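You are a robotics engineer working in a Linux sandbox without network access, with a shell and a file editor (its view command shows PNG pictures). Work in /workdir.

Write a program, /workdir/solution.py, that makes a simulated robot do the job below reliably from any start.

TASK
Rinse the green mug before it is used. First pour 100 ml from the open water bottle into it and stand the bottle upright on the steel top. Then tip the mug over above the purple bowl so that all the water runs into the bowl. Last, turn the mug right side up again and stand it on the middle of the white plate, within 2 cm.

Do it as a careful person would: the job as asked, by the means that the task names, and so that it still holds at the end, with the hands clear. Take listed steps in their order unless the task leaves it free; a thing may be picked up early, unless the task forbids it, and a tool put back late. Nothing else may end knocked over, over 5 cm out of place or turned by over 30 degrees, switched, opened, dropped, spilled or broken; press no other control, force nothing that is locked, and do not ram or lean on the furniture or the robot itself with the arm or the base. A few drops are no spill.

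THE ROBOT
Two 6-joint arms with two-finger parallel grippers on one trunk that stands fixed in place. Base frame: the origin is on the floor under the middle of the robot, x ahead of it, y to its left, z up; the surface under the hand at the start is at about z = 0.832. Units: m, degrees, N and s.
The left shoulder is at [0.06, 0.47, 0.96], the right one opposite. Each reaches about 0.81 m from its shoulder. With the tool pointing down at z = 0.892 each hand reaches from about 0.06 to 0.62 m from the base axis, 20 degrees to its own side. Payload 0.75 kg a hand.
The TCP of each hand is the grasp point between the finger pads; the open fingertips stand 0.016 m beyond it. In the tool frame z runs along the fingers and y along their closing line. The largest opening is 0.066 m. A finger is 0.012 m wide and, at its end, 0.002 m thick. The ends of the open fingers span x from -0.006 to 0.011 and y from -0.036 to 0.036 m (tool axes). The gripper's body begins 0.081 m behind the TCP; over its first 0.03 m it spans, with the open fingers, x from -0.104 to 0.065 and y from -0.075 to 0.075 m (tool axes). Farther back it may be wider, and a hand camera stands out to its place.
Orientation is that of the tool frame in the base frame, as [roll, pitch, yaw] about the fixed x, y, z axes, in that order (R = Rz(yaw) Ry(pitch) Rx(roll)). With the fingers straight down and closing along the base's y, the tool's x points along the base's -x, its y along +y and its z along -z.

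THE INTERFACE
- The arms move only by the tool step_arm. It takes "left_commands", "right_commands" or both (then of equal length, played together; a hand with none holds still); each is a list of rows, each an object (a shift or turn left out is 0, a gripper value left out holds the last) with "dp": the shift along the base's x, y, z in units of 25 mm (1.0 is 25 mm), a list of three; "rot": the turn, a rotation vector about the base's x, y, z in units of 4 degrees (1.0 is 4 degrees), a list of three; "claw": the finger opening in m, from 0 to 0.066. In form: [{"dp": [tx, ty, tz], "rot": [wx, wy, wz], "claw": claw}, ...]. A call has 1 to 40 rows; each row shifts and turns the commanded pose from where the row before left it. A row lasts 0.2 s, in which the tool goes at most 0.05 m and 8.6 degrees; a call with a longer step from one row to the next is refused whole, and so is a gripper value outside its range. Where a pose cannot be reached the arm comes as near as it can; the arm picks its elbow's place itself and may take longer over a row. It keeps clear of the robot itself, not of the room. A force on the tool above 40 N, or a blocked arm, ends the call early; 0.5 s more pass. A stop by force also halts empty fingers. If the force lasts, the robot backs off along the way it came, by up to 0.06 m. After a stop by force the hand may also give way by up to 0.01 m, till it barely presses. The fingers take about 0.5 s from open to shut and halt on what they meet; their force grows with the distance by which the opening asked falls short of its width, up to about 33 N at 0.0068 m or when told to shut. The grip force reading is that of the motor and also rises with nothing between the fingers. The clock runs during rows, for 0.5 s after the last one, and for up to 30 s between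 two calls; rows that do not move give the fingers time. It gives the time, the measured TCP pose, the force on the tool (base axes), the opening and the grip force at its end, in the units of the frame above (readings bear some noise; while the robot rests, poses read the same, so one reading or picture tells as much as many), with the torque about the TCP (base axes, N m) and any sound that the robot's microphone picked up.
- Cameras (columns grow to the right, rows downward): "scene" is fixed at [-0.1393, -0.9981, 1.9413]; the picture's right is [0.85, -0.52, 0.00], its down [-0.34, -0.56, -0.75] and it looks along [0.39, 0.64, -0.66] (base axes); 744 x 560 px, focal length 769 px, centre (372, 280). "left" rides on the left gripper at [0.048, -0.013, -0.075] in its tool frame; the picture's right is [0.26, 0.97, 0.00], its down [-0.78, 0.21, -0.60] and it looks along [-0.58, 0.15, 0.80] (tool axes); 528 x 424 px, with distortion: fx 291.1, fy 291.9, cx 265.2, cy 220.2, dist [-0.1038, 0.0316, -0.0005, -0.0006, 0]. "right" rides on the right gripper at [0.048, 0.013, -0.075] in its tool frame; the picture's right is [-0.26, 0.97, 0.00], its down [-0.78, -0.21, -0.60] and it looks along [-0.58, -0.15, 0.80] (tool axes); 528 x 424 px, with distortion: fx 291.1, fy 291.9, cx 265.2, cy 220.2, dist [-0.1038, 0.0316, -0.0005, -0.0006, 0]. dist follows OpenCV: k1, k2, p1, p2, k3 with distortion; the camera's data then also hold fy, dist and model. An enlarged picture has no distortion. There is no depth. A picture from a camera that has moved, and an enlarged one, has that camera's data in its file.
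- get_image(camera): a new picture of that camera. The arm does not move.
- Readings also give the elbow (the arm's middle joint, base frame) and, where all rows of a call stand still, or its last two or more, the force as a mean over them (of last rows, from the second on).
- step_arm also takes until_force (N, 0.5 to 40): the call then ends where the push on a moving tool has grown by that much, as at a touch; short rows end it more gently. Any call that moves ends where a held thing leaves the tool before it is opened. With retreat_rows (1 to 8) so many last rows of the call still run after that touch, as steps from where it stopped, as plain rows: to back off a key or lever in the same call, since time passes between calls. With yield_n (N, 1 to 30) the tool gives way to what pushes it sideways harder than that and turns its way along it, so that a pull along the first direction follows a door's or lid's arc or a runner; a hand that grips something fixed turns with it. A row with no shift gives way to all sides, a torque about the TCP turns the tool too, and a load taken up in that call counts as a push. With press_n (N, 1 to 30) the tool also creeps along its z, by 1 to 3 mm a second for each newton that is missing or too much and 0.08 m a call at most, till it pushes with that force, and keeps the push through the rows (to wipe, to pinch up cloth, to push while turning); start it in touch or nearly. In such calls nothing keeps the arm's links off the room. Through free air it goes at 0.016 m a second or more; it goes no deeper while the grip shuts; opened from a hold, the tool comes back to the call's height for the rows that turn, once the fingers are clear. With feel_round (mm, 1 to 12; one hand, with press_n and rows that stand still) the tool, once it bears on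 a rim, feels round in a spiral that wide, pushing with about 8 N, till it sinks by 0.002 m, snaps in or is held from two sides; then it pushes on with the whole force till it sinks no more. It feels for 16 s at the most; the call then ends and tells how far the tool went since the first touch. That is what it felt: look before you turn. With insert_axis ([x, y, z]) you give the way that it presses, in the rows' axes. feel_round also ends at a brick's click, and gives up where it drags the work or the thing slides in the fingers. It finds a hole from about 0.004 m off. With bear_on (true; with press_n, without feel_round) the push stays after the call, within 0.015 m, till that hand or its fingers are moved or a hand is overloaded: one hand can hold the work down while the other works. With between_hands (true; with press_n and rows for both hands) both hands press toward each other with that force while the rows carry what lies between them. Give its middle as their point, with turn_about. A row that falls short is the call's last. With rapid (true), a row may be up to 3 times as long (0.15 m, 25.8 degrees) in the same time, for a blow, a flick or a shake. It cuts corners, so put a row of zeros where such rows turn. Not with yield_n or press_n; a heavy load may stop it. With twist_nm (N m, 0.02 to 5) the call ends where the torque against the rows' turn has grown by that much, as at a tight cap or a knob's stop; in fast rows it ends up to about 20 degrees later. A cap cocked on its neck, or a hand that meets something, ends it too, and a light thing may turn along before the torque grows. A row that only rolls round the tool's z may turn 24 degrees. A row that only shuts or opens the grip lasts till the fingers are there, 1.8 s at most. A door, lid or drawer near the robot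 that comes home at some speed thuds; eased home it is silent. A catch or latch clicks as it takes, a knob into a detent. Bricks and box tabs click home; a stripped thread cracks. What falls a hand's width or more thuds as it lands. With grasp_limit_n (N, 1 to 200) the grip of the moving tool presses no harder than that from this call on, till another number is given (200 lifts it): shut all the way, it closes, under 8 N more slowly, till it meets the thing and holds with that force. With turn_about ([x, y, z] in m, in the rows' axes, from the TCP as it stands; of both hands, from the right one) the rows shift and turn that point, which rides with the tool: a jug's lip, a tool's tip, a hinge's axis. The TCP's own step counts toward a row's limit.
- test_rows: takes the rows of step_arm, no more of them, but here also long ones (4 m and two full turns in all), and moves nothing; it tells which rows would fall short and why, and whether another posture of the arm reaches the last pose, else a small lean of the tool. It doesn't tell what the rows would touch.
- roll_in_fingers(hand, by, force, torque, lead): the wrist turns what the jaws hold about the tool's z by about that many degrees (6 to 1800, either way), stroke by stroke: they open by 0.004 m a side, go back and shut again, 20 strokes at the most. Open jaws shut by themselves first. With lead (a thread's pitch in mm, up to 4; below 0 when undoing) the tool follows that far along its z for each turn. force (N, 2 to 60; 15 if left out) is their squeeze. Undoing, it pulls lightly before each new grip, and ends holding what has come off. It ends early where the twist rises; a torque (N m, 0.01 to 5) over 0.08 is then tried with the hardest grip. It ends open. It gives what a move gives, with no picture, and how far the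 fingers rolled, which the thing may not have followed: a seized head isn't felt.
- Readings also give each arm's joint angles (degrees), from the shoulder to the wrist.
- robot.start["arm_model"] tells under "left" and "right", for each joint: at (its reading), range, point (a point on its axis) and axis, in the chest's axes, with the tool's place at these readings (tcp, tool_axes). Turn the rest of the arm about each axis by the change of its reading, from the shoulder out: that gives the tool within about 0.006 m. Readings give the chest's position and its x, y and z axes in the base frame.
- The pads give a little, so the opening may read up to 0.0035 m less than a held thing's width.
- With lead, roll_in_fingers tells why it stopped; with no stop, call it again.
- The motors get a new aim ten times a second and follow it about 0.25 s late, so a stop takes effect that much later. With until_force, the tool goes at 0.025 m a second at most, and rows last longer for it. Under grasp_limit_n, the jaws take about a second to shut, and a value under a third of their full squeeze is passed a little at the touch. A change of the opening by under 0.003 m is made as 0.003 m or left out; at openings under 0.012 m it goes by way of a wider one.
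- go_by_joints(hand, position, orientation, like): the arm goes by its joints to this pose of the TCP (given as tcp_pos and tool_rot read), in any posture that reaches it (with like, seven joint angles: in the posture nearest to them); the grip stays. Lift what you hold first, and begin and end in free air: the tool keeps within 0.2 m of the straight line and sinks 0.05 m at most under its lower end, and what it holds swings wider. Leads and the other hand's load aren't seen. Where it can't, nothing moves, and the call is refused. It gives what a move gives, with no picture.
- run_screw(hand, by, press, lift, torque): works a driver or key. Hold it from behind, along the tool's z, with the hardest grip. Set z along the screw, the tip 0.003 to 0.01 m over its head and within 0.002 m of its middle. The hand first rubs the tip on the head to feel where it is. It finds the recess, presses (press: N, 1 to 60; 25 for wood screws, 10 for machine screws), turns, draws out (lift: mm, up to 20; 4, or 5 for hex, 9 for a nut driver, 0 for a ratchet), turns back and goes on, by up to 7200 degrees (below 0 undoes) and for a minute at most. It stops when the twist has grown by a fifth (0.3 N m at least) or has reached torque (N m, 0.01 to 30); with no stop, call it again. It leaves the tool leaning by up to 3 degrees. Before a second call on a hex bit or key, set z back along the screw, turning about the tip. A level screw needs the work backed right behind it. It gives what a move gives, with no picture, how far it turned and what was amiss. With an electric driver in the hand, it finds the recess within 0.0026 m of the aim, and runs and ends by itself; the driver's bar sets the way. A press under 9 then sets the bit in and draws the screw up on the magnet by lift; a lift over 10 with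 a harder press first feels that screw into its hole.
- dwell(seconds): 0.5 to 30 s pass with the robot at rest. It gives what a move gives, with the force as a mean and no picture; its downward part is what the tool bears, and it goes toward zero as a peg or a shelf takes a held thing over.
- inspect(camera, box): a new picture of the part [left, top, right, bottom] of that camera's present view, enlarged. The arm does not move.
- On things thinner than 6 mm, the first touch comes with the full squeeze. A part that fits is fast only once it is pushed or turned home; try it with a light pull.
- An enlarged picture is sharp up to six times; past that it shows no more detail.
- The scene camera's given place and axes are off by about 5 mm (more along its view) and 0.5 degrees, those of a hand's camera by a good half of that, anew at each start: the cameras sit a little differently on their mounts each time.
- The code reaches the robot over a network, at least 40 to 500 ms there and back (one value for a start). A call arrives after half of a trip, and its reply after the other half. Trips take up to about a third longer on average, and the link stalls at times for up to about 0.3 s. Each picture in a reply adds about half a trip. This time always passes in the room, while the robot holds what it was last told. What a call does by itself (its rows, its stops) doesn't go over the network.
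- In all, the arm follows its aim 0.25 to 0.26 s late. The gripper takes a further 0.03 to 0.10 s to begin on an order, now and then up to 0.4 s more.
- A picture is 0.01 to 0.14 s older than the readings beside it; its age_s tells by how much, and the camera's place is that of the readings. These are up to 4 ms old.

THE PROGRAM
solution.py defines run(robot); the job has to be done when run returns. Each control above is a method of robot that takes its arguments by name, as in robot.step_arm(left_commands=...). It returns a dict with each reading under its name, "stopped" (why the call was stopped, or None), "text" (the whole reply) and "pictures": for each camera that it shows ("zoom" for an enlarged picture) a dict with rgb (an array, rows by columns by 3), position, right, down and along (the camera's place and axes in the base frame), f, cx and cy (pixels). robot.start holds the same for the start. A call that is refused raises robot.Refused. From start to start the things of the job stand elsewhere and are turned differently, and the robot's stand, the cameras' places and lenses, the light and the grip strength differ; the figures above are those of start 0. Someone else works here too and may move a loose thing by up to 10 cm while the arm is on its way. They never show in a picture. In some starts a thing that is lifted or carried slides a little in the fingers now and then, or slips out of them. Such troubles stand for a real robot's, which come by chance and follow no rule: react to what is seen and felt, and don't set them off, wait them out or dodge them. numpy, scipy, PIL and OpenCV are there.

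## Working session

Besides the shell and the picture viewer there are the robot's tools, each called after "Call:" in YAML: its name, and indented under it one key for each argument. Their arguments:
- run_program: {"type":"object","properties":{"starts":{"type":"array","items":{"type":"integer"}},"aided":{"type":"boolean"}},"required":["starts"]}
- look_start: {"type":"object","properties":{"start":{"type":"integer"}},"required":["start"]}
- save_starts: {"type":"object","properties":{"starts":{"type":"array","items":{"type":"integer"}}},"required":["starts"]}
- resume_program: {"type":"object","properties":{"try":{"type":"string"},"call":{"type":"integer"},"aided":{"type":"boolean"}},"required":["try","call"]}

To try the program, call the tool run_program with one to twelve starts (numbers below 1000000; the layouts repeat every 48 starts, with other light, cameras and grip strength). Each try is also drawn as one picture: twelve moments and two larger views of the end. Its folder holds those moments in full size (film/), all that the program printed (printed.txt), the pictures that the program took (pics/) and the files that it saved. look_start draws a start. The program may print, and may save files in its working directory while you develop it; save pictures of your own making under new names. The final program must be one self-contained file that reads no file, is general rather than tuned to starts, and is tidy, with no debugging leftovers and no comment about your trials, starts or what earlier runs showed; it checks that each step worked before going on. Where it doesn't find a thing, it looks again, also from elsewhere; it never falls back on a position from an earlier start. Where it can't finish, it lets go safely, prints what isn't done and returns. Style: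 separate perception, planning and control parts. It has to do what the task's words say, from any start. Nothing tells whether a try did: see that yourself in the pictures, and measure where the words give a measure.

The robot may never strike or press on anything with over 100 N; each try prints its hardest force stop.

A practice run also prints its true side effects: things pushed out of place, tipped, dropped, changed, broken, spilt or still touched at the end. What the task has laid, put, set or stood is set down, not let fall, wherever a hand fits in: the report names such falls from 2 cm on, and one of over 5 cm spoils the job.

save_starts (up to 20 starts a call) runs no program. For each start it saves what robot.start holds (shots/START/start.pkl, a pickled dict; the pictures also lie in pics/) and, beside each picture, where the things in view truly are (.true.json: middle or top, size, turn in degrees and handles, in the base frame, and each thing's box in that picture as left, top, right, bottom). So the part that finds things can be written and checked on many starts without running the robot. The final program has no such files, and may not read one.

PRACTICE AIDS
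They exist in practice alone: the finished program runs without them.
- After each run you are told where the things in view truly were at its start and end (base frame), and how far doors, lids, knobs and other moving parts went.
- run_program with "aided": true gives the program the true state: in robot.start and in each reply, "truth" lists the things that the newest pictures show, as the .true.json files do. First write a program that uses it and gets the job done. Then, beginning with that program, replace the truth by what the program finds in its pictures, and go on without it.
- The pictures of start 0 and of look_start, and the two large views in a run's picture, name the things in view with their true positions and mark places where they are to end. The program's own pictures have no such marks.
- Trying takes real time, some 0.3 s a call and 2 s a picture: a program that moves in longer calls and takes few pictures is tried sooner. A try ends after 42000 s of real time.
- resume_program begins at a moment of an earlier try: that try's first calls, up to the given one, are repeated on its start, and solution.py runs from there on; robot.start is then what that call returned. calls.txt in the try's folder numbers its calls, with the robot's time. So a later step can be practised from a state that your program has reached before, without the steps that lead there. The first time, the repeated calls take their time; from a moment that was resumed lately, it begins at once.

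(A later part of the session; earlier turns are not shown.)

Call:
run_program:
  starts: [23,15,28,29,48,42,21,20]
  aided: true

```text
start 23: the program ran to its end; ended at 243 s after 292 calls; force stops 0; side effects: none; picture: runs/069_start23/film.png
truly, at the start (base frame, m): sparkling water bottle middle [0.361, -0.216, 0.938], turned 123.0 degrees; mug middle [0.316, 0.223, 0.879], turned -90.0 degrees; steel draining top top [0.54, -0.01, 0.832], turned -90.0 degrees; purple mixing bowl middle [0.729, 0.172, 0.879], turned -22.0 degrees; dinner plate middle [0.37, 0.007, 0.844], turned -90.0 degrees; lid middle [0.48, -0.25, 0.838], turned -90.0 degrees
truly, at the end (base frame, m): sparkling water bottle middle [0.361, -0.216, 0.938], turned 123.0 degrees; mug middle [0.361, 0.004, 0.886], turned -164.0 degrees; steel draining top top [0.54, -0.01, 0.832], turned -90.0 degrees; purple mixing bowl middle [0.729, 0.172, 0.879], turned -22.0 degrees; dinner plate middle [0.37, 0.007, 0.844], turned -90.0 degrees
@@ relocate [ 0.3411 -0.0342  0.8395]
@@ took -81 96 0.0052 [10. 11.  3.] lean 1
@@ stood ([0.334, -0.026, 0.886], 0) -166
@@ took -81 96 0.005 [ 6. 18.  2.] lean 2
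Trouble while trying to empty the mug into the bowl: the mug has slid too far in the fingers
@@ took -73 96 0.0036 [ 6. 17.  1.] lean 1
@@ brim 0.049 [-0.1  0.4  0.4  0.2  0.4 -0.3] ('err rad/tan/z', [-12.0, -0.0, -1.0], 51, 'lever', 0.605)
@@ tipped [ 0.2 -0.1  0.3 -0.5 -0.2  0.2] ('err rad/tan/z', [-23.0, -10.0, 6.0], 151, 'lever', 0.582)
@@ off 10.4 drift rad/tan [ 1.2 -1.7 -0.2] axis [8. 0. 7.] -164
The job is done.

start 15: the program ran to its end; ended at 288 s after 291 calls; force stops 0; side effects: mug tipped; mug is still touched; mug was dropped, not set down; picture: runs/069_start15/film.png
truly, at the start (base frame, m): sparkling water bottle middle [0.3, -0.323, 0.938], turned 135.0 degrees; mug middle [0.298, 0.231, 0.879], turned -90.0 degrees; steel draining top top [0.54, -0.01, 0.832], turned -90.0 degrees; purple mixing bowl middle [0.692, 0.181, 0.879], turned 26.0 degrees; dinner plate middle [0.37, 0.004, 0.844], turned -90.0 degrees; lid middle [0.48, -0.25, 0.838], turned -90.0 degrees
truly, at the end (base frame, m): sparkling water bottle middle [0.3, -0.323, 0.938], turned 135.0 degrees; mug middle [0.072, 0.236, 0.863], turned -163.0 degrees; steel draining top top [0.54, -0.01, 0.832], turned -90.0 degrees; purple mixing bowl middle [0.692, 0.181, 0.879], turned 26.0 degrees; dinner plate middle [0.37, 0.004, 0.844], turned -90.0 degrees
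@@ relocate [ 0.3586 -0.0285  0.8395]
Trouble while trying to relocate: the mug is not where it was
@@ relocate [ 0.3586 -0.0285  0.8395]
@@ took -81 96 0.0054 [-19.  11.   4.] lean 4
@@ stood ([0.336, -0.027, 0.886], 0) -164
@@ took -81 96 0.0037 [-15.  12.   5.] lean 4
Trouble while trying to empty the mug into the bowl: the mug has slid too far in the fingers
@@ took -67 96 0.0051 [-16.  10.   5.] lean 4
@@ stop left stopped in row 6 (left hand):  [-0.7  1.7  0.4] [55. 33. 65.  0. 83. 70.] 0.541 194.1
Trouble while trying to empty the mug into the bowl: the left arm was stopped: stopped in row 6 (left hand): the held thing left the tool; the commanded pose is now the measured one
Trouble while trying to look around: the mug was not found
Trouble while trying to look around: the mug was not found
Not done: empty the mug into the bowl; stand the mug on the plate

start 28: the program ran to its end; ended at 281 s after 222 calls; force stops 0; side effects: none; picture: runs/069_start28/film.png
truly, at the start (base frame, m): sparkling water bottle middle [0.361, -0.284, 0.938], turned -175.0 degrees; mug middle [0.277, 0.322, 0.879], turned -90.0 degrees; steel draining top top [0.54, -0.01, 0.832], turned -90.0 degrees; purple mixing bowl middle [0.648, 0.245, 0.879], turned -81.0 degrees; dinner plate middle [0.321, 0.078, 0.844], turned -1.0 degrees; lid middle [0.48, -0.25, 0.838], turned -90.0 degrees
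truly, at the end (base frame, m): sparkling water bottle middle [0.361, -0.284, 0.938], turned -175.0 degrees; mug middle [0.312, 0.081, 0.886], turned -172.0 degrees; steel draining top top [0.54, -0.01, 0.832], turned -90.0 degrees; purple mixing bowl middle [0.648, 0.245, 0.879], turned -81.0 degrees; dinner plate middle [0.321, 0.078, 0.844], turned -1.0 degrees
@@ relocate [0.5398 0.0292 0.832 ]
@@ took -81 96 0.0049 [-10. -10.   5.] lean 1
@@ stood ([0.515, 0.011, 0.879], 0) -148
@@ took -82 96 0.0034 [-9. -4.  8.] lean 15
@@ brim 0.03 [-0.2  0.3  0.4  1.   0.8 -0.9] ('err rad/tan/z', [1.0, -7.0, 6.0], 48, 'lever', 0.535)
@@ tipped [ 0.3  0.3  0.1 -0.9 -0.8  0.9] ('err rad/tan/z', [-4.0, -22.0, 12.0], 150, 'lever', 0.501)
@@ off 10.6 drift rad/tan [-0.7  1.7 -1.9] axis [9. 5. 6.] -155
The job is done.

start 29: the program ran to its end; ended at 255 s after 267 calls; force stops 0; side effects: none; picture: runs/069_start29/film.png
truly, at the start (base frame, m): sparkling water bottle middle [0.444, -0.314, 0.938], turned 10.0 degrees; mug middle [0.33, 0.266, 0.879], turned -90.0 degrees; steel draining top top [0.59, -0.01, 0.832], turned -90.0 degrees; purple mixing bowl middle [0.711, 0.212, 0.879], turned -13.0 degrees; dinner plate middle [0.372, -0.049, 0.844], turned 104.0 degrees; lid middle [0.53, -0.25, 0.838], turned -90.0 degrees
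truly, at the end (base frame, m): sparkling water bottle middle [0.444, -0.314, 0.938], turned 10.0 degrees; mug middle [0.373, -0.056, 0.886], turned -123.0 degrees; steel draining top top [0.59, -0.01, 0.832], turned -90.0 degrees; purple mixing bowl middle [0.711, 0.212, 0.879], turned -13.0 degrees; dinner plate middle [0.372, -0.049, 0.844], turned 104.0 degrees
@@ relocate [0.319 0.165 0.832]
@@ took -81 96 0.0042 [16. -5.  8.] lean 8
@@ stood ([0.325, 0.155, 0.879], 0) -155
@@ took -78 96 0.0049 [12. -5.  5.] lean 8
@@ brim 0.048 [ 0.   0.5 -0.4 -0.4  0.3  0.2] ('err rad/tan/z', [-2.0, 17.0, -2.0], 49, 'lever', 0.595)
@@ tipped [-0.1 -0.1  0.9  0.8 -0.1 -0.2] ('err rad/tan/z', [8.0, 60.0, -5.0], 146, 'lever', 0.575)
@@ off 17.7 drift rad/tan [-3.3  8.9 -1.6] axis [16.  9.  6.] -160
Trouble while trying to stand the mug on the plate: the mug stands 18 mm off the plate's middle
@@ took -99 96 0.0049 [10. -9.  3.] lean 11
@@ off 13.2 drift rad/tan [-2.2  8.7 -2.3] axis [11.  7.  5.] -139
The job is done.

start 48: the program ran to its end; ended at 240 s after 241 calls; force stops 0; side effects: none; picture: runs/069_start48/film.png
truly, at the start (base frame, m): sparkling water bottle middle [0.446, -0.427, 0.938], turned -71.0 degrees; mug middle [0.251, 0.098, 0.879], turned -90.0 degrees; steel draining top top [0.54, -0.06, 0.832], turned -90.0 degrees; purple mixing bowl middle [0.662, 0.16, 0.879], turned 158.0 degrees; dinner plate middle [0.37, -0.137, 0.844], turned -90.0 degrees; lid middle [0.48, -0.3, 0.838], turned -90.0 degrees
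truly, at the end (base frame, m): sparkling water bottle middle [0.446, -0.427, 0.938], turned -71.0 degrees; mug middle [0.368, -0.138, 0.886], turned -161.0 degrees; steel draining top top [0.54, -0.06, 0.832], turned -90.0 degrees; purple mixing bowl middle [0.662, 0.16, 0.879], turned 158.0 degrees; dinner plate middle [0.37, -0.137, 0.844], turned -90.0 degrees; lid middle [0.48, -0.3, 0.838], turned -90.0 degrees
@@ relocate [0.2856 0.1159 0.832 ]
@@ took -69 -96 0.0055 [-13.  -2.   5.] lean 3
@@ stood ([0.26, 0.108, 0.879], 0) -163
Trouble while trying to empty the mug into the bowl: the mug is not where it was
@@ took -80 96 0.0053 [-10.  -5.   5.] lean 1
@@ brim 0.041 [-0.2  1.1 -0.7  0.4  0.7 -0.6] ('err rad/tan/z', [9.0, -6.0, 4.0], 48, 'lever', 0.585)
@@ tipped [ 0.3 -0.1  0.5 -0.4  0.   0.6] ('err rad/tan/z', [8.0, -16.0, 4.0], 149, 'lever', 0.559)
@@ off 14.8 drift rad/tan [-6.1  5.9 -0.6] axis [14.  4.  7.] -164
The job is done.

start 42: the program ran to its end; ended at 332 s after 280 calls; force stops 0; side effects: none; picture: runs/069_start42/film.png
truly, at the start (base frame, m): sparkling water bottle middle [0.372, -0.23, 0.938], turned -100.0 degrees; mug middle [0.308, 0.177, 0.879], turned -90.0 degrees; steel draining top top [0.54, -0.01, 0.832], turned -90.0 degrees; purple mixing bowl middle [0.531, 0.279, 0.879], turned 122.0 degrees; dinner plate middle [0.341, -0.03, 0.844], turned -90.0 degrees; lid middle [0.48, -0.25, 0.838], turned -90.0 degrees
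truly, at the end (base frame, m): sparkling water bottle middle [0.372, -0.23, 0.938], turned -100.0 degrees; mug middle [0.338, -0.034, 0.886], turned -132.0 degrees; steel draining top top [0.54, -0.01, 0.832], turned -90.0 degrees; purple mixing bowl middle [0.531, 0.279, 0.879], turned 122.0 degrees; dinner plate middle [0.341, -0.03, 0.844], turned -90.0 degrees
@@ relocate [0.2984 0.1971 0.832 ]
Trouble while trying to relocate: the mug is not where it was
@@ relocate [0.2973 0.1965 0.832 ]
@@ took -81 96 0.0049 [ 7. -0.  7.] lean 2
@@ stood ([0.293, 0.186, 0.879], 0) -154
@@ took -80 96 0.004 [-0.  2.  7.] lean 2
@@ brim 0.03 [ 0.   0.2  0.2  0.2  0.3 -0.3] ('err rad/tan/z', [9.0, -9.0, -5.0], 52, 'lever', 0.422)
@@ tipped [-0.2  0.  -0.  -0.7  0.2  0.8] ('err rad/tan/z', [-1.0, -5.0, 11.0], 151, 'lever', 0.365)
Trouble while trying to stand the mug on the plate: the mug has slid too far in the fingers
@@ took -105 96 0.0049 [-13.  13.   8.] lean 2
@@ off 12.9 drift rad/tan [-1.3  3.7 -1.8] axis [9. 9. 6.] -136
The job is done.

start 21: the program ran to its end; ended at 224 s after 270 calls; force stops 0; side effects: none; picture: runs/069_start21/film.png
truly, at the start (base frame, m): sparkling water bottle middle [0.258, -0.261, 0.938], turned -75.0 degrees; mug middle [0.282, 0.256, 0.879], turned -90.0 degrees; steel draining top top [0.54, -0.01, 0.832], turned -90.0 degrees; purple mixing bowl middle [0.689, 0.278, 0.879], turned 7.0 degrees; dinner plate middle [0.462, -0.029, 0.844], turned -88.0 degrees; lid middle [0.48, -0.25, 0.838], turned -90.0 degrees
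truly, at the end (base frame, m): sparkling water bottle middle [0.258, -0.261, 0.938], turned -75.0 degrees; mug middle [0.458, -0.029, 0.886], turned -128.0 degrees; steel draining top top [0.54, -0.01, 0.832], turned -90.0 degrees; purple mixing bowl middle [0.689, 0.278, 0.879], turned 7.0 degrees; dinner plate middle [0.462, -0.029, 0.844], turned -88.0 degrees
@@ relocate [0.3111 0.15   0.832 ]
@@ took -81 96 0.0048 [  0. -14.   7.] lean 0
Trouble while trying to relocate: the mug has slid too far in the fingers
@@ relocate [0.319 0.15  0.832]
@@ took -81 96 0.0052 [  1. -16.   8.] lean 0
@@ stood ([0.307, 0.13, 0.879], 0) -156
@@ took -81 96 0.0048 [  2. -17.   8.] lean 1
@@ brim 0.03 [-0.3  0.   0.6  0.3  0.  -0.3] ('err rad/tan/z', [-16.0, -12.0, 5.0], 50, 'lever', 0.553)
@@ tipped [ 0.2  0.2  0.1  0.2 -0.1  0.3] ('err rad/tan/z', [-13.0, -12.0, 9.0], 150, 'lever', 0.524)
@@ off 15.0 drift rad/tan [-11.9   5.2  -1.4] axis [ 7. 13.  6.] -150
The job is done.

start 20: the program ran to its end; ended at 238 s after 293 calls; force stops 0; side effects: none; picture: runs/069_start20/film.png
truly, at the start (base frame, m): sparkling water bottle middle [0.383, -0.164, 0.938], turned -142.0 degrees; mug middle [0.418, 0.364, 0.879], turned -90.0 degrees; steel draining top top [0.54, 0.09, 0.832], turned -90.0 degrees; purple mixing bowl middle [0.745, 0.303, 0.879], turned -178.0 degrees; dinner plate middle [0.434, 0.087, 0.844], turned -104.0 degrees; tap spout middle [0.733, -0.569, 1.132], turned to 0.0 degrees (shut 0.0, open -50.0)
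truly, at the end (base frame, m): sparkling water bottle middle [0.383, -0.164, 0.938], turned -142.0 degrees; mug middle [0.438, 0.092, 0.886], turned 39.0 degrees; steel draining top top [0.54, 0.09, 0.832], turned -90.0 degrees; purple mixing bowl middle [0.745, 0.303, 0.879], turned -178.0 degrees; dinner plate middle [0.434, 0.087, 0.844], turned -104.0 degrees
truly, parts that move: tap spout turns from 0 (shut) to -50 (open) degrees: 0 at the start, 0 to 0 on the way, 0 at the end
@@ relocate [0.4194 0.0596 0.8395]
@@ took -81 96 0.0048 [-7.  8.  4.] lean 3
@@ stood ([0.406, 0.054, 0.886], 0) -154
@@ took -80 96 0.0036 [-1.  6.  2.] lean 3
Trouble while trying to empty the mug into the bowl: the mug has slid too far in the fingers
@@ took 76 96 0.005 [-7.  7.  5.] lean 3
@@ brim 0.048 [-0.1 -0.4  2.  -0.  -0.7 -0.5] ('err rad/tan/z', [9.0, 8.0, 6.0], 51, 'lever', 0.601)
@@ tipped [ 0.3  0.6 -0.9 -0.1  0.7  0.5] ('err rad/tan/z', [1.0, 16.0, 10.0], 151, 'lever', 0.59)
@@ off 11.2 drift rad/tan [-3.6 -2.4 -2.1] axis [-9. -7.  5.] 58
The job is done.
```

```bash
cd /workdir; ls runs | tail -12; ls runs/069_start15; wc -l src/*.py; cat runs/069_start15/log.txt | tail -70
```

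```text
068_start23
068_start48
068_start63
068_start77
069_start15
069_start20
069_start21
069_start23
069_start28
069_start29
069_start42
069_start48
calls.txt
d001_bottle.jpg
d002_mug.jpg
d003_plate.jpg
d004_bowl.jpg
d005_mug.jpg
d006_mug.jpg
d007_mug.jpg
d008_bottle.jpg
d009_mug.jpg
d010_plate.jpg
d011_bowl.jpg
d012_mug.jpg
d013_mug.jpg
d014_mug.jpg
d015_mug.jpg
d016_plate.jpg
d017_bowl.jpg
d018_held.jpg
d019_held.jpg
d020_held.jpg
d021_held.jpg
d022_held.jpg
d023_held.jpg
d024_held.jpg
d025_held.jpg
d026_plate.jpg
d027_mug.jpg
d028_held.jpg
d029_plate.jpg
d030_mug.jpg
d031_mug.jpg
d032_plate.jpg
d033_bowl.jpg
d034_mug.jpg
d035_mug.jpg
d036_mug.jpg
d037_held.jpg
d038_plate.jpg
d039_bowl.jpg
d040_held.jpg
d041_held.jpg
d042_held.jpg
d043_bottle.jpg
d044_mug.jpg
d045_plate.jpg
d046_bowl.jpg
d047_mug.jpg
d048_mug.jpg
d049_plate.jpg
d050_bowl.jpg
d051_mug.jpg
d052_mug.jpg
d053_mug.jpg
d054_held.jpg
d055_bottle.jpg
d056_mug.jpg
d057_mug.jpg
d058_mug.jpg
d059_mug.jpg
d060_mug.jpg
d061_mug.jpg
d062_mug.jpg
d063_mug.jpg
d064_mug.jpg
d065_mug.jpg
d066_mug.jpg
d067_mug.jpg
d068_mug.jpg
d069_mug.jpg
d070_mug.jpg
d071_mug.jpg
d072_mug.jpg
d073_mug.jpg
d074_mug.jpg
d075_mug.jpg
d076_mug.jpg
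d077_bottle.jpg
d078_mug.jpg
d079_mug.jpg
d080_mug.jpg
d081_mug.jpg
d082_mug.jpg
d083_mug.jpg
d084_mug.jpg
d085_mug.jpg
d086_mug.jpg
d087_mug.jpg
d088_mug.jpg
d089_mug.jpg
d090_mug.jpg
d091_mug.jpg
d092_mug.jpg
d093_mug.jpg
d094_mug.jpg
d095_mug.jpg
d096_mug.jpg
film
film.png
log.txt
pics
printed.txt
solution.py
   120 src/a_head.py
   164 src/c_view.py
   173 src/d_shapes.py
   210 src/e_find.py
   228 src/f_kin.py
   398 src/g_plan.py
   236 src/h_arm.py
   113 src/i_work.py
   369 src/j_hands.py
   145 src/k_pour.py
    79 src/l_job.py
  2235 total
  sight left mug 0 0.68 0.74 fit [ 0.3413 -0.0111  0.8405] 5.0 0.9 0.3
  stage 0 off [-4.3233 13.318  11.6433] 5.2
    settled left [ 0.1 -0.1  0.1] 0.4 1 lead [-0.  -0.2 -0.6 -0.   0.1  0.2]
  sight left mug 0 0.66 0.99 fit [ 0.3481 -0.0137  0.8444] 3.8 1.0 0.3
  stage 1 off [ 3.7934 -1.1951  3.325 ] 1.6
    settled left [ 0.9 -0.2  0.1] 0.3 0 lead [ 0.2 -2.8 -0.9 -0.1 -0.1 -0.2]
  sight left mug 0 0.81 1.0 fit [ 0.3477 -0.0138  0.8444] 3.9 1.0 0.3
  stage 1 off [-1.4149  0.2144 -0.1522] 0.5
    settled left [ 1.2  1.2 -1. ] 0.3 1 lead [-0.  -0.3  0.1 -0.2 -0.4  0.4]
  gripped 0.0051
    track mug grip 189 err [ 1. -5. -4.] tilt 0 4 at [0.335, -0.017, 0.886] w 0.0051
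@@ took -67 96 0.0051 [-16.  10.   5.] lean 4
    track mug carry 191 err [ 1. -7. -1.] tilt 4 1 at [0.331, -0.02, 0.915] w 0.0051
  held [1.0, 1.0, 0.1, 0.0] 1.0 [-0.  -0.2 -0. ] [-0.3  0.1 -2.3]
    slide mug 2.3
@@ stop left stopped in row 6 (left hand):  [-0.7  1.7  0.4] [55. 33. 65.  0. 83. 70.] 0.541 194.1
Trouble while trying to empty the mug into the bowl: the left arm was stopped: stopped in row 6 (left hand): the held thing left the tool; the commanded pose is now the measured one
  sight scene bottle 0 0.68 0.94 fit [ 0.3091 -0.319   0.839 ] 0.3 0.92 6.3
  sight scene mug 0 0.61 0.26 fit [0.1694 0.0818 0.8398] 2.5 0.16 15.7
  sight scene mug 2 0.29 0.19 fit [ 0.3057 -0.3135  0.8328] 0.0 0.18 11.6
  sight scene mug 4 0.26 0.1 fit [0.2147 0.0498 0.8321] 0.1 0.05 8.2
    plan look around 2.03
  sight left mug 0 0.56 0.24 fit [0.4086 0.1646 0.8358] 1.3 0.07 15.1
  sight left mug 2 0.49 0.19 fit [0.5026 0.3251 0.8101] 3.9 0.22 11.1
  sight left mug 6 0.38 0.06 fit [0.4584 0.3455 0.8663] 4.4 0.12 3.3
  sight scene mug 0 0.6 0.21 fit [0.1884 0.2051 0.8271] 0.0 0.06 18.1
  sight scene mug 2 0.29 0.19 fit [ 0.3058 -0.3131  0.8332] 0.0 0.17 11.6
  sight scene mug 1 0.34 0.06 fit [0.6896 0.2124 0.833 ] 0.0 0.15 17.3
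    plan look around 3.36
  sight scene mug 1 0.29 0.29 fit [ 0.3068 -0.3107  0.8365] 0.2 0.18 12.7
  sight scene mug 0 0.3 0.17 fit [0.6893 0.2133 0.8349] 0.0 0.15 17.3
  sight scene mug 2 0.27 -0.04 fit [ 0.467  -0.2072  0.825 ] 0.0 0.04 14.5
    plan look around 3.38
  sight left mug 1 0.27 0.08 fit [0.5801 0.2164 0.8521] 1.4 0.1 10.1
  sight left mug 0 0.33 0.07 fit [0.5972 0.2002 0.8338] 4.6 0.13 8.3
  sight left mug 2 0.25 -0.17 fit [0.7092 0.2192 0.8323] 0.5 0.0 20.0
  sight scene mug 1 0.29 0.3 fit [ 0.3068 -0.3103  0.8363] 0.1 0.17 11.7
  sight scene mug 0 0.3 0.17 fit [0.6893 0.2132 0.8349] 0.1 0.15 17.3
  sight scene mug 3 0.25 -0.04 fit [ 0.4678 -0.2038  0.8256] 0.0 0.04 14.5
    plan look around 2.41
  sight scene mug 1 0.3 0.3 fit [ 0.3039 -0.3197  0.8273] 0.2 0.18 11.2
  sight scene mug 0 0.33 0.17 fit [0.6896 0.2124 0.833 ] 0.0 0.15 17.3
  sight scene mug 2 0.28 -0.04 fit [ 0.4676 -0.2008  0.824 ] 0.0 0.04 14.5
Trouble while trying to look around: the mug was not found
  sight scene bottle 0 0.67 0.95 fit [ 0.3091 -0.319   0.8391] 0.3 0.92 6.3
  sight scene mug 1 0.29 0.3 fit [ 0.3091 -0.3035  0.844 ] 0.4 0.19 10.9
  sight scene mug 0 0.31 0.17 fit [0.6896 0.2123 0.833 ] 0.1 0.15 17.3
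  sight scene mug 2 0.28 -0.03 fit [ 0.4675 -0.2058  0.8236] 0.0 0.03 14.5
    plan look around 2.03
  sight scene mug 1 0.29 0.3 fit [ 0.2952 -0.3142  0.8335] 0.1 0.1 6.0
  sight scene mug 0 0.32 0.15 fit [0.6893 0.2133 0.835 ] 0.0 0.15 17.3
  sight scene mug 2 0.27 -0.04 fit [ 0.4668 -0.2148  0.8321] 0.0 0.03 20.0
    plan look around 3.36
  sight left mug 0 0.25 0.26 fit [0.5398 0.1789 0.8698] 1.3 0.14 14.7
  sight scene mug 1 0.29 0.3 fit [ 0.3062 -0.3118  0.8343] 0.1 0.17 12.1
  sight scene mug 0 0.3 0.17 fit [0.6894 0.2134 0.835 ] 0.0 0.15 17.3
  sight scene mug 3 0.25 0.03 fit [0.7688 0.2919 0.834 ] 0.0 0.04 18.1
    plan look around 3.38
  sight left mug 0 0.32 0.06 fit [0.5937 0.2093 0.8545] 5.9 0.18 2.6
  sight left mug 2 0.28 -0.04 fit [0.5764 0.2193 0.8572] 0.9 0.11 13.1
  sight left mug 1 0.3 -0.08 fit [0.6707 0.2258 0.8352] 0.1 0.05 16.3
  sight scene mug 1 0.29 0.29 fit [ 0.2986 -0.3067  0.8419] 0.1 0.12 5.7
  sight scene mug 0 0.32 0.17 fit [0.6893 0.2133 0.835 ] 0.0 0.15 17.3
  sight scene mug 2 0.27 -0.04 fit [ 0.4676 -0.2007  0.8238] 0.1 0.05 14.5
    plan look around 2.41
  sight scene mug 1 0.29 0.29 fit [ 0.3042 -0.3184  0.8286] 0.2 0.18 11.0
  sight scene mug 0 0.31 0.16 fit [0.6893 0.2133 0.835 ] 0.0 0.15 17.3
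  sight scene mug 2 0.28 -0.06 fit [ 0.5166 -0.2072  0.8244] 0.0 0.06 14.5
Trouble while trying to look around: the mug was not found
Not done: empty the mug into the bowl; stand the mug on the plate
```

```bash
cd /workdir; cat src/a_head.py src/h_arm.py src/i_work.py
```

```text
"""Rinse the green mug: pour 100 ml from the bottle into it, empty it into the purple
bowl and stand it on the middle of the white plate.

The file has four parts: geometry and models, perception, planning, and control.
Lengths are in metres and angles in degrees, in the robot's base frame.
"""
from collections import namedtuple
from copy import copy
from functools import cached_property, partial

import cv2
import numpy as np
from scipy.spatial.transform import Rotation

# ======================================================================================
# Geometry and models
# ======================================================================================

UP = np.array([0.0, 0.0, 1.0])
TOP_Z = 0.832                                    # height of the steel top


def unit(v):
    return v / np.linalg.norm(v, axis=-1, keepdims=True)


def heading(azimuth):
    """Level unit vector(s) at this azimuth."""
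    a = np.radians(azimuth)
    return np.stack([np.cos(a), np.sin(a), np.zeros_like(a)], axis=-1)


def azimuth_of(v):
    return float(np.degrees(np.arctan2(v[1], v[0])))


def wrap(angle):
    return (angle + 180.0) % 360.0 - 180.0


def level_distance(a, b):
    return float(np.hypot(a[0] - b[0], a[1] - b[1]))


def from_rotvec(vector):
    return cv2.Rodrigues(np.radians(np.asarray(vector, float)))[0]


def to_rotvec(matrix):
    return Rotation.from_matrix(matrix).as_rotvec(degrees=True)


def rot_y(angle):
    c, s = np.cos(np.radians(angle)), np.sin(np.radians(angle))
    return np.array([[c, 0.0, s], [0.0, 1.0, 0.0], [-s, 0.0, c]])


def rot_z(angle):
    c, s = np.cos(np.radians(angle)), np.sin(np.radians(angle))
    return np.array([[c, -s, 0.0], [s, c, 0.0], [0.0, 0.0, 1.0]])


class Pose:
    """A rigid placement: rotation matrix R and position p."""

    def __init__(self, R=np.eye(3), p=(0.0, 0.0, 0.0)):
        self.R, self.p = np.asarray(R, float), np.asarray(p, float)

    def __matmul__(self, other):
        return Pose(self.R @ other.R, self.R @ other.p + self.p)

    def __call__(self, points):
        return np.asarray(points, float) @ self.R.T + self.p

    def inverse(self):
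        return Pose(self.R.T, -self.R.T @ self.p)

    def shifted(self, shift):
        return Pose(self.R, self.p + shift)

    def turned(self, rotvec, pivot):
        turn = from_rotvec(rotvec)
        return Pose(turn @ self.R, pivot + turn @ (self.p - pivot))

    def toward(self, other, share):
        turn = from_rotvec(share * to_rotvec(other.R @ self.R.T))
        return Pose(turn @ self.R, self.p + share * (other.p - self.p))

    def gap(self, other):
        """Distance and angle to another pose."""
        return np.linalg.norm(other.p - self.p), np.linalg.norm(to_rotvec(other.R @ self.R.T))

    @property
    def axis(self):
        return self.R[:, 2]

    @property
    def tilt(self):
        return float(np.degrees(np.arccos(np.clip(self.R[2, 2], -1.0, 1.0))))

    @property
    def yaw(self):
        return azimuth_of(self.R[:, 0])


def standing(place, yaw=0.0, z=TOP_Z):
    """Pose of a thing that stands upright; a thing's origin is the middle of its foot."""
    return Pose(rot_z(yaw), [place[0], place[1], z])


def circle(radius, height, angles):
    return radius * heading(np.asarray(angles, float)) + height * UP


def euler_of(R):
    """Roll, pitch and yaw, also where the tool's x is upright."""
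    pitch = np.degrees(np.arctan2(-R[2, 0], np.hypot(R[0, 0], R[1, 0])))
    yaw = azimuth_of(R[:, 0])
    rest = (rot_z(yaw) @ rot_y(pitch)).T @ R
    return [float(np.degrees(np.arctan2(rest[2, 1], rest[1, 1]))), float(pitch), yaw]


# ======================================================================================
# Control: arms and cameras
# ======================================================================================

class Blocked(Trouble):
    """A move was stopped by a force or a lost hold."""


class Lost(Trouble):
    """A thing is not, or no longer, where it was expected."""


class Arm:
    """One arm. Its joints are soft and stick, so commands are made to lead the wanted pose."""
    MOST_LEAD = np.array([2.0, 3.8, 2.5, 3.0, 3.0, 3.0])           # degrees, joint by joint
    OPEN = 0.066

    def __init__(self, robot, side):
        self.robot, self.side, self.linkage = robot, side, Linkage(side)
        self.lost_load = False
        self.read(robot.start)
        self.command, self.lead, self.direction = self.pose, np.zeros(6), np.zeros(6)
        self.home = self.joints - [25.0 * (side == "right"), 0.0, 0.0, 0.0, 0.0, 0.0]      # the right makes room
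        self.camera = Camera(robot, self)

    def read(self, reply):
        reading = {key[len(self.side) + 1:]: value for key, value in reply.items() if key.startswith(self.side)}
        self.pose = Pose(Rotation.from_euler("xyz", reading["tool_rot"], degrees=True).as_matrix(), reading["tcp_pos"])
        self.width, self.force = reading["width"], np.array(reading["ft_force"])
        self.torque = np.array(reading["ft_torque"])  #DBG
        self.joints = self.nearest_posture(self.pose, np.delete(reading["joint angles"], 2))
        self.time = reply["time_s"]
        self.stopped = reply.get("stopped") or ("a row fell short" if "out of reach" in reply.get("text", "") else None)
        self.lost_load |= "left the tool" in (self.stopped or "")

    def nearest_posture(self, tool, near):
        options = [near + wrap(q - near) for q in self.linkage.postures(tool)]
        return next((q for q in options if np.abs(q - near).max() < 8.0), near)

    def balls(self):
        return self.linkage.balls(self.joints)

    def stiction(self, q):
        """Degrees that each joint trails its command by, in the direction it last moved."""
        return np.array([0.15, 2.3 * max(self.linkage.lever(q), 0.25), 0.4, 0.2, 0.2, 0.2]) * self.direction

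    def note_stop(self):
        """After a stop the robot's command is the measured pose, and the shoulder sags against its friction."""
        self.command, self.lead, self.direction = self.pose, np.zeros(6), np.eye(6)[1]

    def rest(self, seconds):
        self.read(self.robot.dwell(seconds=seconds))

    def send(self, commands):
        """Play commanded tool poses, one to a row."""
        for first in range(0, len(commands), 40):
            batch = commands[first:first + 40]
            rows = [{"dp": ((b.p - a.p) / 0.025).tolist(), "rot": (to_rotvec(b.R @ a.R.T) / 4.0).tolist()}
                    for a, b in zip([self.command] + batch, batch)]
            self.read(self.robot.step_arm(**{self.side + "_commands": rows}))
            if np.linalg.norm(self.force) > 27: print("    force", self.side, self.force, self.joints.round(), round(self.linkage.span_at(self.joints), 3), self.direction[1:3], self.time)  #DBG
            if self.stopped:
                self.note_stop()
                return
            self.command = batch[-1]
        self.lead = self.nearest_posture(self.command, self.joints + self.lead) - self.joints
        if abs(self.lead[2]) > self.MOST_LEAD[2] or self.command.gap(self.pose)[0] > 0.07:
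            print("@@ anchored", self.side, self.lead.round(1), self.command.gap(self.pose))  #DBG
            self.command, self.lead = self.pose, np.zeros(6)       # no sag is that large: the reckoning was off

    def leading(self, path):
        """Commanded tool poses that take the joints through these postures. In an outstretched arm,
        whichever of shoulder and elbow rests is eased towards the way of the other."""
        commands, before = [self.command], self.joints
        sag = np.clip(self.lead, -self.MOST_LEAD, self.MOST_LEAD) - self.stiction(before)
        for q in joint_line(self.joints, *in_stairs(self.linkage, self.joints, path), step=10.0):
            moving = np.abs(q - before) > 0.06
            self.direction, before = np.where(moving, np.sign(q - before), self.direction), np.where(moving, q, before)
            if moving[1] != moving[2] and self.linkage.span_at(q) > self.linkage.outstretched:
                self.direction[1:3] = self.direction[1 if moving[1] else 2] * np.where(moving[1:3], 1.0, 0.7)
            commands.append(self.linkage.tool(q + sag + self.stiction(q)))
        return glide(*commands, step=0.045, turn=8.0)

    def trace(self, path):
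        """Go through these closely spaced postures. An outstretched arm goes on after a stop if nothing
        presses on it from aside: along its length, the joints' friction alone can read as a large force."""
        for _ in range(4):
            self.send(self.leading(path))
            if not self.stopped:
                return
            print("@@ stop", self.side, self.stopped[:30], self.force, self.joints.round(), round(self.linkage.span_at(self.joints), 3), self.time)  #DBG
            if self.lost_load or self.linkage.span_at(self.joints) < 0.55 or np.linalg.norm(self.cross_force()) > 20.0:
                break
            remoteness = np.abs(np.array(path) - self.joints).sum(axis=1)
            path = path[np.flatnonzero(remoteness < remoteness.min() + 3.0)[-1]:]
        raise Blocked(f"the {self.side} arm was stopped: {self.stopped}")

    def cross_force(self):
        """The force on the tool without its part along the line from the shoulder."""
        along = unit(self.linkage.chain(self.joints)[1] - self.linkage.shoulder)
        return self.force - (self.force @ along) * along

    def follow(self, tools):
        """Lead the tool through these closely spaced poses."""
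        path = self.linkage.track(self.joints, tools)
        if path is None:
            raise Trouble(f"the {self.side} arm cannot follow its path")
        self.trace(path)

    def move(self, *tools, step=0.02, turn=6.0):
        self.follow(glide(self.pose, *tools, step=step, turn=turn))

    def retreat(self, tools):
        """Go through these poses for as far as the joints allow."""
        path = glide(self.pose, *tools, step=0.012)
        while path and self.linkage.track(self.joints, path) is None:
            path.pop()
        if path:
            self.follow(path)

    def settle(self, tool, within=0.002, tries=4):
        """Work off what the joints' friction has left of the way to this pose."""
        for _ in range(tries):
            distance, angle = self.pose.gap(tool)
            if distance < within and angle < 1.5:
                break
            self.move(tool, step=0.01)
        print("    settled", self.side, np.round((self.pose.p - tool.p) * 1e3, 1), round(self.pose.gap(tool)[1], 1), _, "lead", self.lead.round(1))  #DBG

    def swing(self, route):
        """Go by the joints through these postures; a leg that is refused is gone in halves."""
        for goal in route:
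            tool, start = self.linkage.tool(goal), self.joints
            try:
                self.read(self.robot.go_by_joints(hand=self.side, position=tool.p.tolist(), orientation=euler_of(tool.R),
                                                  like=np.insert(goal, 2, 0.0).tolist()))
            except self.robot.Refused as refusal:
                print("    refused", refusal)  #DBG
                if np.abs(goal - start).max() < 15.0:
                    raise Trouble(f"the {self.side} arm cannot swing there: {refusal}") from refusal
                self.swing([(start + goal) / 2, goal])
                continue
            self.direction = np.sign(np.round(goal - start))
            self.command, self.lead = tool, goal - self.joints
            if self.stopped:
                self.note_stop()
                raise Blocked(f"the {self.side} arm was stopped: {self.stopped}")

    def grip(self, width, force=200.0, rows=1):
        """Bring the fingers to this opening, in so many steps."""
        steps = [{"claw": float(np.clip(step, 0.0, self.OPEN))} for step in np.linspace(self.width, width, rows + 1)[1:]]
        self.read(self.robot.step_arm(**{self.side + "_commands": steps + [{}, {}]}, grasp_limit_n=force))
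        self.lost_load = False

    def lower_to_touch(self, goal):
        """Lower the tool by the shoulder until it is held up, which should be at about this pose.
        Tells whether it was. The force is compared with that on the first, free part of the way."""
        top, free = self.pose.p[2], []
        trace = []  #DBG
        for _ in range(35):
            wrist = self.linkage.chain(self.joints)[1]
            level = Pose(goal.R, wrist + self.linkage.HAND * goal.axis)
            self.move(self.linkage.hoisted(level, self.pose.p[2] - level.p[2] - (0.004 if free else 0.007)), step=0.005)
            height, force = self.pose.p[2] - goal.p[2], self.cross_force()[2]
            trace.append("%.0f/%.1f(%.0f)" % (height * 1e3, force, np.linalg.norm(self.force)))  #DBG
            if force > (np.median(free) + np.interp(height, [0.0, 0.025], [3.0, 6.0]) if free else 11.0):
                print("    touch", self.side, round((top - goal.p[2]) * 1e3), *trace, "end", ((self.pose.p - goal.p) * 1e3).round(1))  #DBG
                return True
            if height < -0.045:
                break
            if self.pose.p[2] < top - 0.007:
                free.append(force)
        print("    touch none", *trace)  #DBG
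        return False


class Camera:
    """The scene camera, or the camera on an arm's hand."""

    def __init__(self, robot, arm=None):
        self.robot, self.arm, self.name = robot, arm, arm.side if arm else "scene"
        self.first = View(robot.start["pictures"][self.name], arm.pose.inverse() if arm else Pose())
        self.mount_error = mount_error(self.first, arm.width) if arm else None
        self.blinds = []                         # hulls, in the tool frame, of what else blocks its sight

    def view(self, picture):
        if self.arm is None:
            return View(picture)
        tool, hulls = self.arm.pose, finger_hulls(self.arm.width) + self.blinds
        return View(picture, Pose(p=tool.R @ self.mount_error), [tool(hull) for hull in hulls])

    def look(self):
        return self.view(self.robot.get_image(camera=self.name)["pictures"][self.name])

    def look_in_hand(self):
        """A picture with the camera's place given in the tool frame."""
        picture = self.robot.get_image(camera=self.name)["pictures"][self.name]
        return View(picture, Pose(p=self.mount_error) @ self.arm.pose.inverse())

    def look_closely(self, centre, radius):
        """An enlarged picture of the ball with this centre and radius."""
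        local = self.arm.pose.inverse()(centre) if self.arm else centre
        size = self.first.size
        half = np.clip(radius * self.first.pixels_per_metre(local), size[1] / 12, size[1] / 2) * size / size[1]
        middle = np.clip(self.first.project(local), half, size - half)
        box = np.concatenate([middle - half, middle + half]).round().astype(int).tolist()
        return self.view(self.robot.inspect(camera=self.name, box=box)["pictures"]["zoom"])

    def sight(self, shape, places, R=np.eye(3)):
        """The thing's pose as this camera sees it among these places, or None.

        The scene camera is too far off to tell heights; it takes that of the places."""
        leeway = (0.02, 4.0 if self.arm else shape.lean)
        view = self.look()
        guesses = [(refine(view, shape, guess, *leeway).support * (shape.radius > 0.03) - 0.1 * min(rank, 2), guess)
                   for rank, guess in enumerate(candidates(view, shape, places, R))]
        for merit, guess in sorted(guesses, key=lambda pair: -pair[0])[:3]:
            close = self.look_closely(guess(0.9 * shape.height * UP), shape.view_radius)
            fit = refine(close, shape, guess, *leeway)
            print("  sight", self.name, shape.name, [g is guess for _, g in guesses].index(True), round(guess.score, 2), round(merit, 2), "fit", fit.value.p, round(fit.value.tilt, 1), round(fit.support, 2), (fit.spread[:3].max() * 1e3).round(1))  #DBG
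            draw(close, shape.edges(close, fit.value), shape.name)  #DBG
            if fit.support > shape.least_support:
                return fit.value if self.arm else at_height(close, shape, fit.value, guess.p[2])
        return None

    def sight_near(self, shape, pose, reach):
        """Look for a thing around this pose; a hand's camera may also see it too high or too low."""
        spread = np.array([reach, reach, 0.03 if self.arm else 0.0])
        return self.sight(shape, pose.p + lattice(-spread, spread, shape.grid), pose.R)

    def looking_past(self, blinds):
        camera = copy(self)
        camera.blinds = blinds
        return camera


# ======================================================================================
# Control: the workplace
# ======================================================================================

class Workplace:
    """The arms, the scene camera, and where the things were last seen."""
    AREA = ([0.17, -0.58, TOP_Z], [0.88, 0.55, TOP_Z])
    LOOKOUTS = {Mug: (("left", 0.34, 0.27), ("left", 0.40, 0.05), ("left", 0.55, 0.25), ("right", 0.50, -0.10)),
                Plate: (("right", 0.42, -0.03), ("left", 0.42, 0.05)),
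                Bowl: (("left", 0.62, 0.22), ("left", 0.60, 0.05), ("right", 0.62, -0.05)),
                Bottle: (("right", 0.36, -0.30), ("right", 0.40, -0.15), ("right", 0.40, -0.42))}

    def __init__(self, robot):
        self.left, self.right = Arm(robot, "left"), Arm(robot, "right")
        self.scene = Camera(robot)
        self.things = {}
        self.plate_watched = False               # whether the right hand's camera is set on the plate

    def room(self, arm):
        return Room(dict(self.things), (self.right if arm is self.left else self.left).balls())

    def go_to(self, arm, posture):
        route = free_route(arm.linkage, self.room(arm), arm.joints, posture)
        if route is None:
            raise Trouble(f"the {arm.side} arm has no free way")
        if arm is self.right:
            self.plate_watched = False
        arm.swing(route)

    def go_home(self, arm):
        if np.abs(arm.joints - arm.home).max() > 3.0:
            self.go_to(arm, arm.home)

    def survey(self, needed):
        """Find the things that are still needed; the others only have to be kept clear of."""
        for shape in (Bottle, Mug, Plate, Bowl):
            if shape in needed:
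                self.find(shape)
            else:
                self.refresh(shape)
        self.find_lid()
        mug = self.things[Mug]
        on_plate = level_distance(mug.p, self.things[Plate].p) < 0.1
        self.things[Mug] = standing(mug.p, mug.yaw, TOP_Z + on_plate * Plate.well_height)
        self.go_home(self.right)

    def find(self, shape):
        """Search with the scene camera, then with the hands' cameras from high above."""
        places = lattice(*self.AREA, shape.grid)
        pose = self.scene.sight(shape, places)
        for side, x, y in self.LOOKOUTS[shape]:
            if pose is None:
                pose = self.look_out(getattr(self, side), shape, np.array([x, y, TOP_Z]), places)
        if pose is None:
            raise Trouble(f"the {shape.name} was not found")
        self.things[shape] = standing(pose.p)

    def look_out(self, arm, shape, target, places):
        try:
            self.go_to(arm, first_good(lookout_options(arm.linkage, self.room(arm), target), "look around"))
        except Trouble:
            return None
        pose = arm.camera.sight(shape, np.concatenate([places + rise * UP for rise in (-0.018, 0.0, 0.018)]))
        pose = levelled(pose, arm.pose.p) if pose else self.scene.sight(shape, places)
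        self.go_home(arm)
        return pose

    def find_lid(self):
        """The bottle's lid only has to be kept clear of; it may be missing or hidden."""
        view, places = self.scene.look(), lattice(*self.AREA, Lid.grid)
        ring = view.project(self.things[Bottle](Bottle.ring))
        found = candidates(view, Lid, places[np.linalg.norm(view.project(places) - ring, axis=1) > 22.0], least=0.55)
        if found:
            self.things[Lid] = found[0]

    def refresh(self, *shapes):
        """Note where these things are now, as far as the scene camera sees them. Tells whether it saw all."""
        sightings = {shape: self.scene.sight_near(shape, self.things[shape], 0.13) for shape in shapes}
        for shape, seen in sightings.items():
            if seen:
                self.things[shape] = standing(seen.p, self.things[shape].yaw, self.things[shape].p[2])
        return all(sightings.values())

    def watch_plate(self):
        """Bring the right hand's camera to where it sees the plate and what is held over it."""
        try:
            options = witness_options(self.right.linkage, self.room(self.right), self.things[Plate](0.065 * UP))
            self.go_to(self.right, first_good(options, "look at the plate"))
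            self.plate_watched = True
        except Trouble as trouble:
            print(f"The right hand cannot help: {trouble}")

    def cameras_on_plate(self):
        for _ in range(2):
            if self.plate_watched:
                yield self.right.camera
            yield self.scene
            self.watch_plate()

    def mug_from_plate(self, mug):
        """Where the mug, which is at about this pose, lies from the middle of the plate's foot.

        One camera has to see both, so that its errors cancel."""
        for camera in self.cameras_on_plate():
            plate = camera.sight_near(Plate, self.things[Plate], 0.15)
            seen = plate and camera.sight_near(MugBody, Pose(plate.R @ mug.R, mug.p), 0.08)
            if plate and camera is self.scene:
                plate = self.things[Plate] = standing(plate.p)
            if seen:
                return plate.inverse()(seen.p)
        raise Lost("the mug and the plate do not show together")
```

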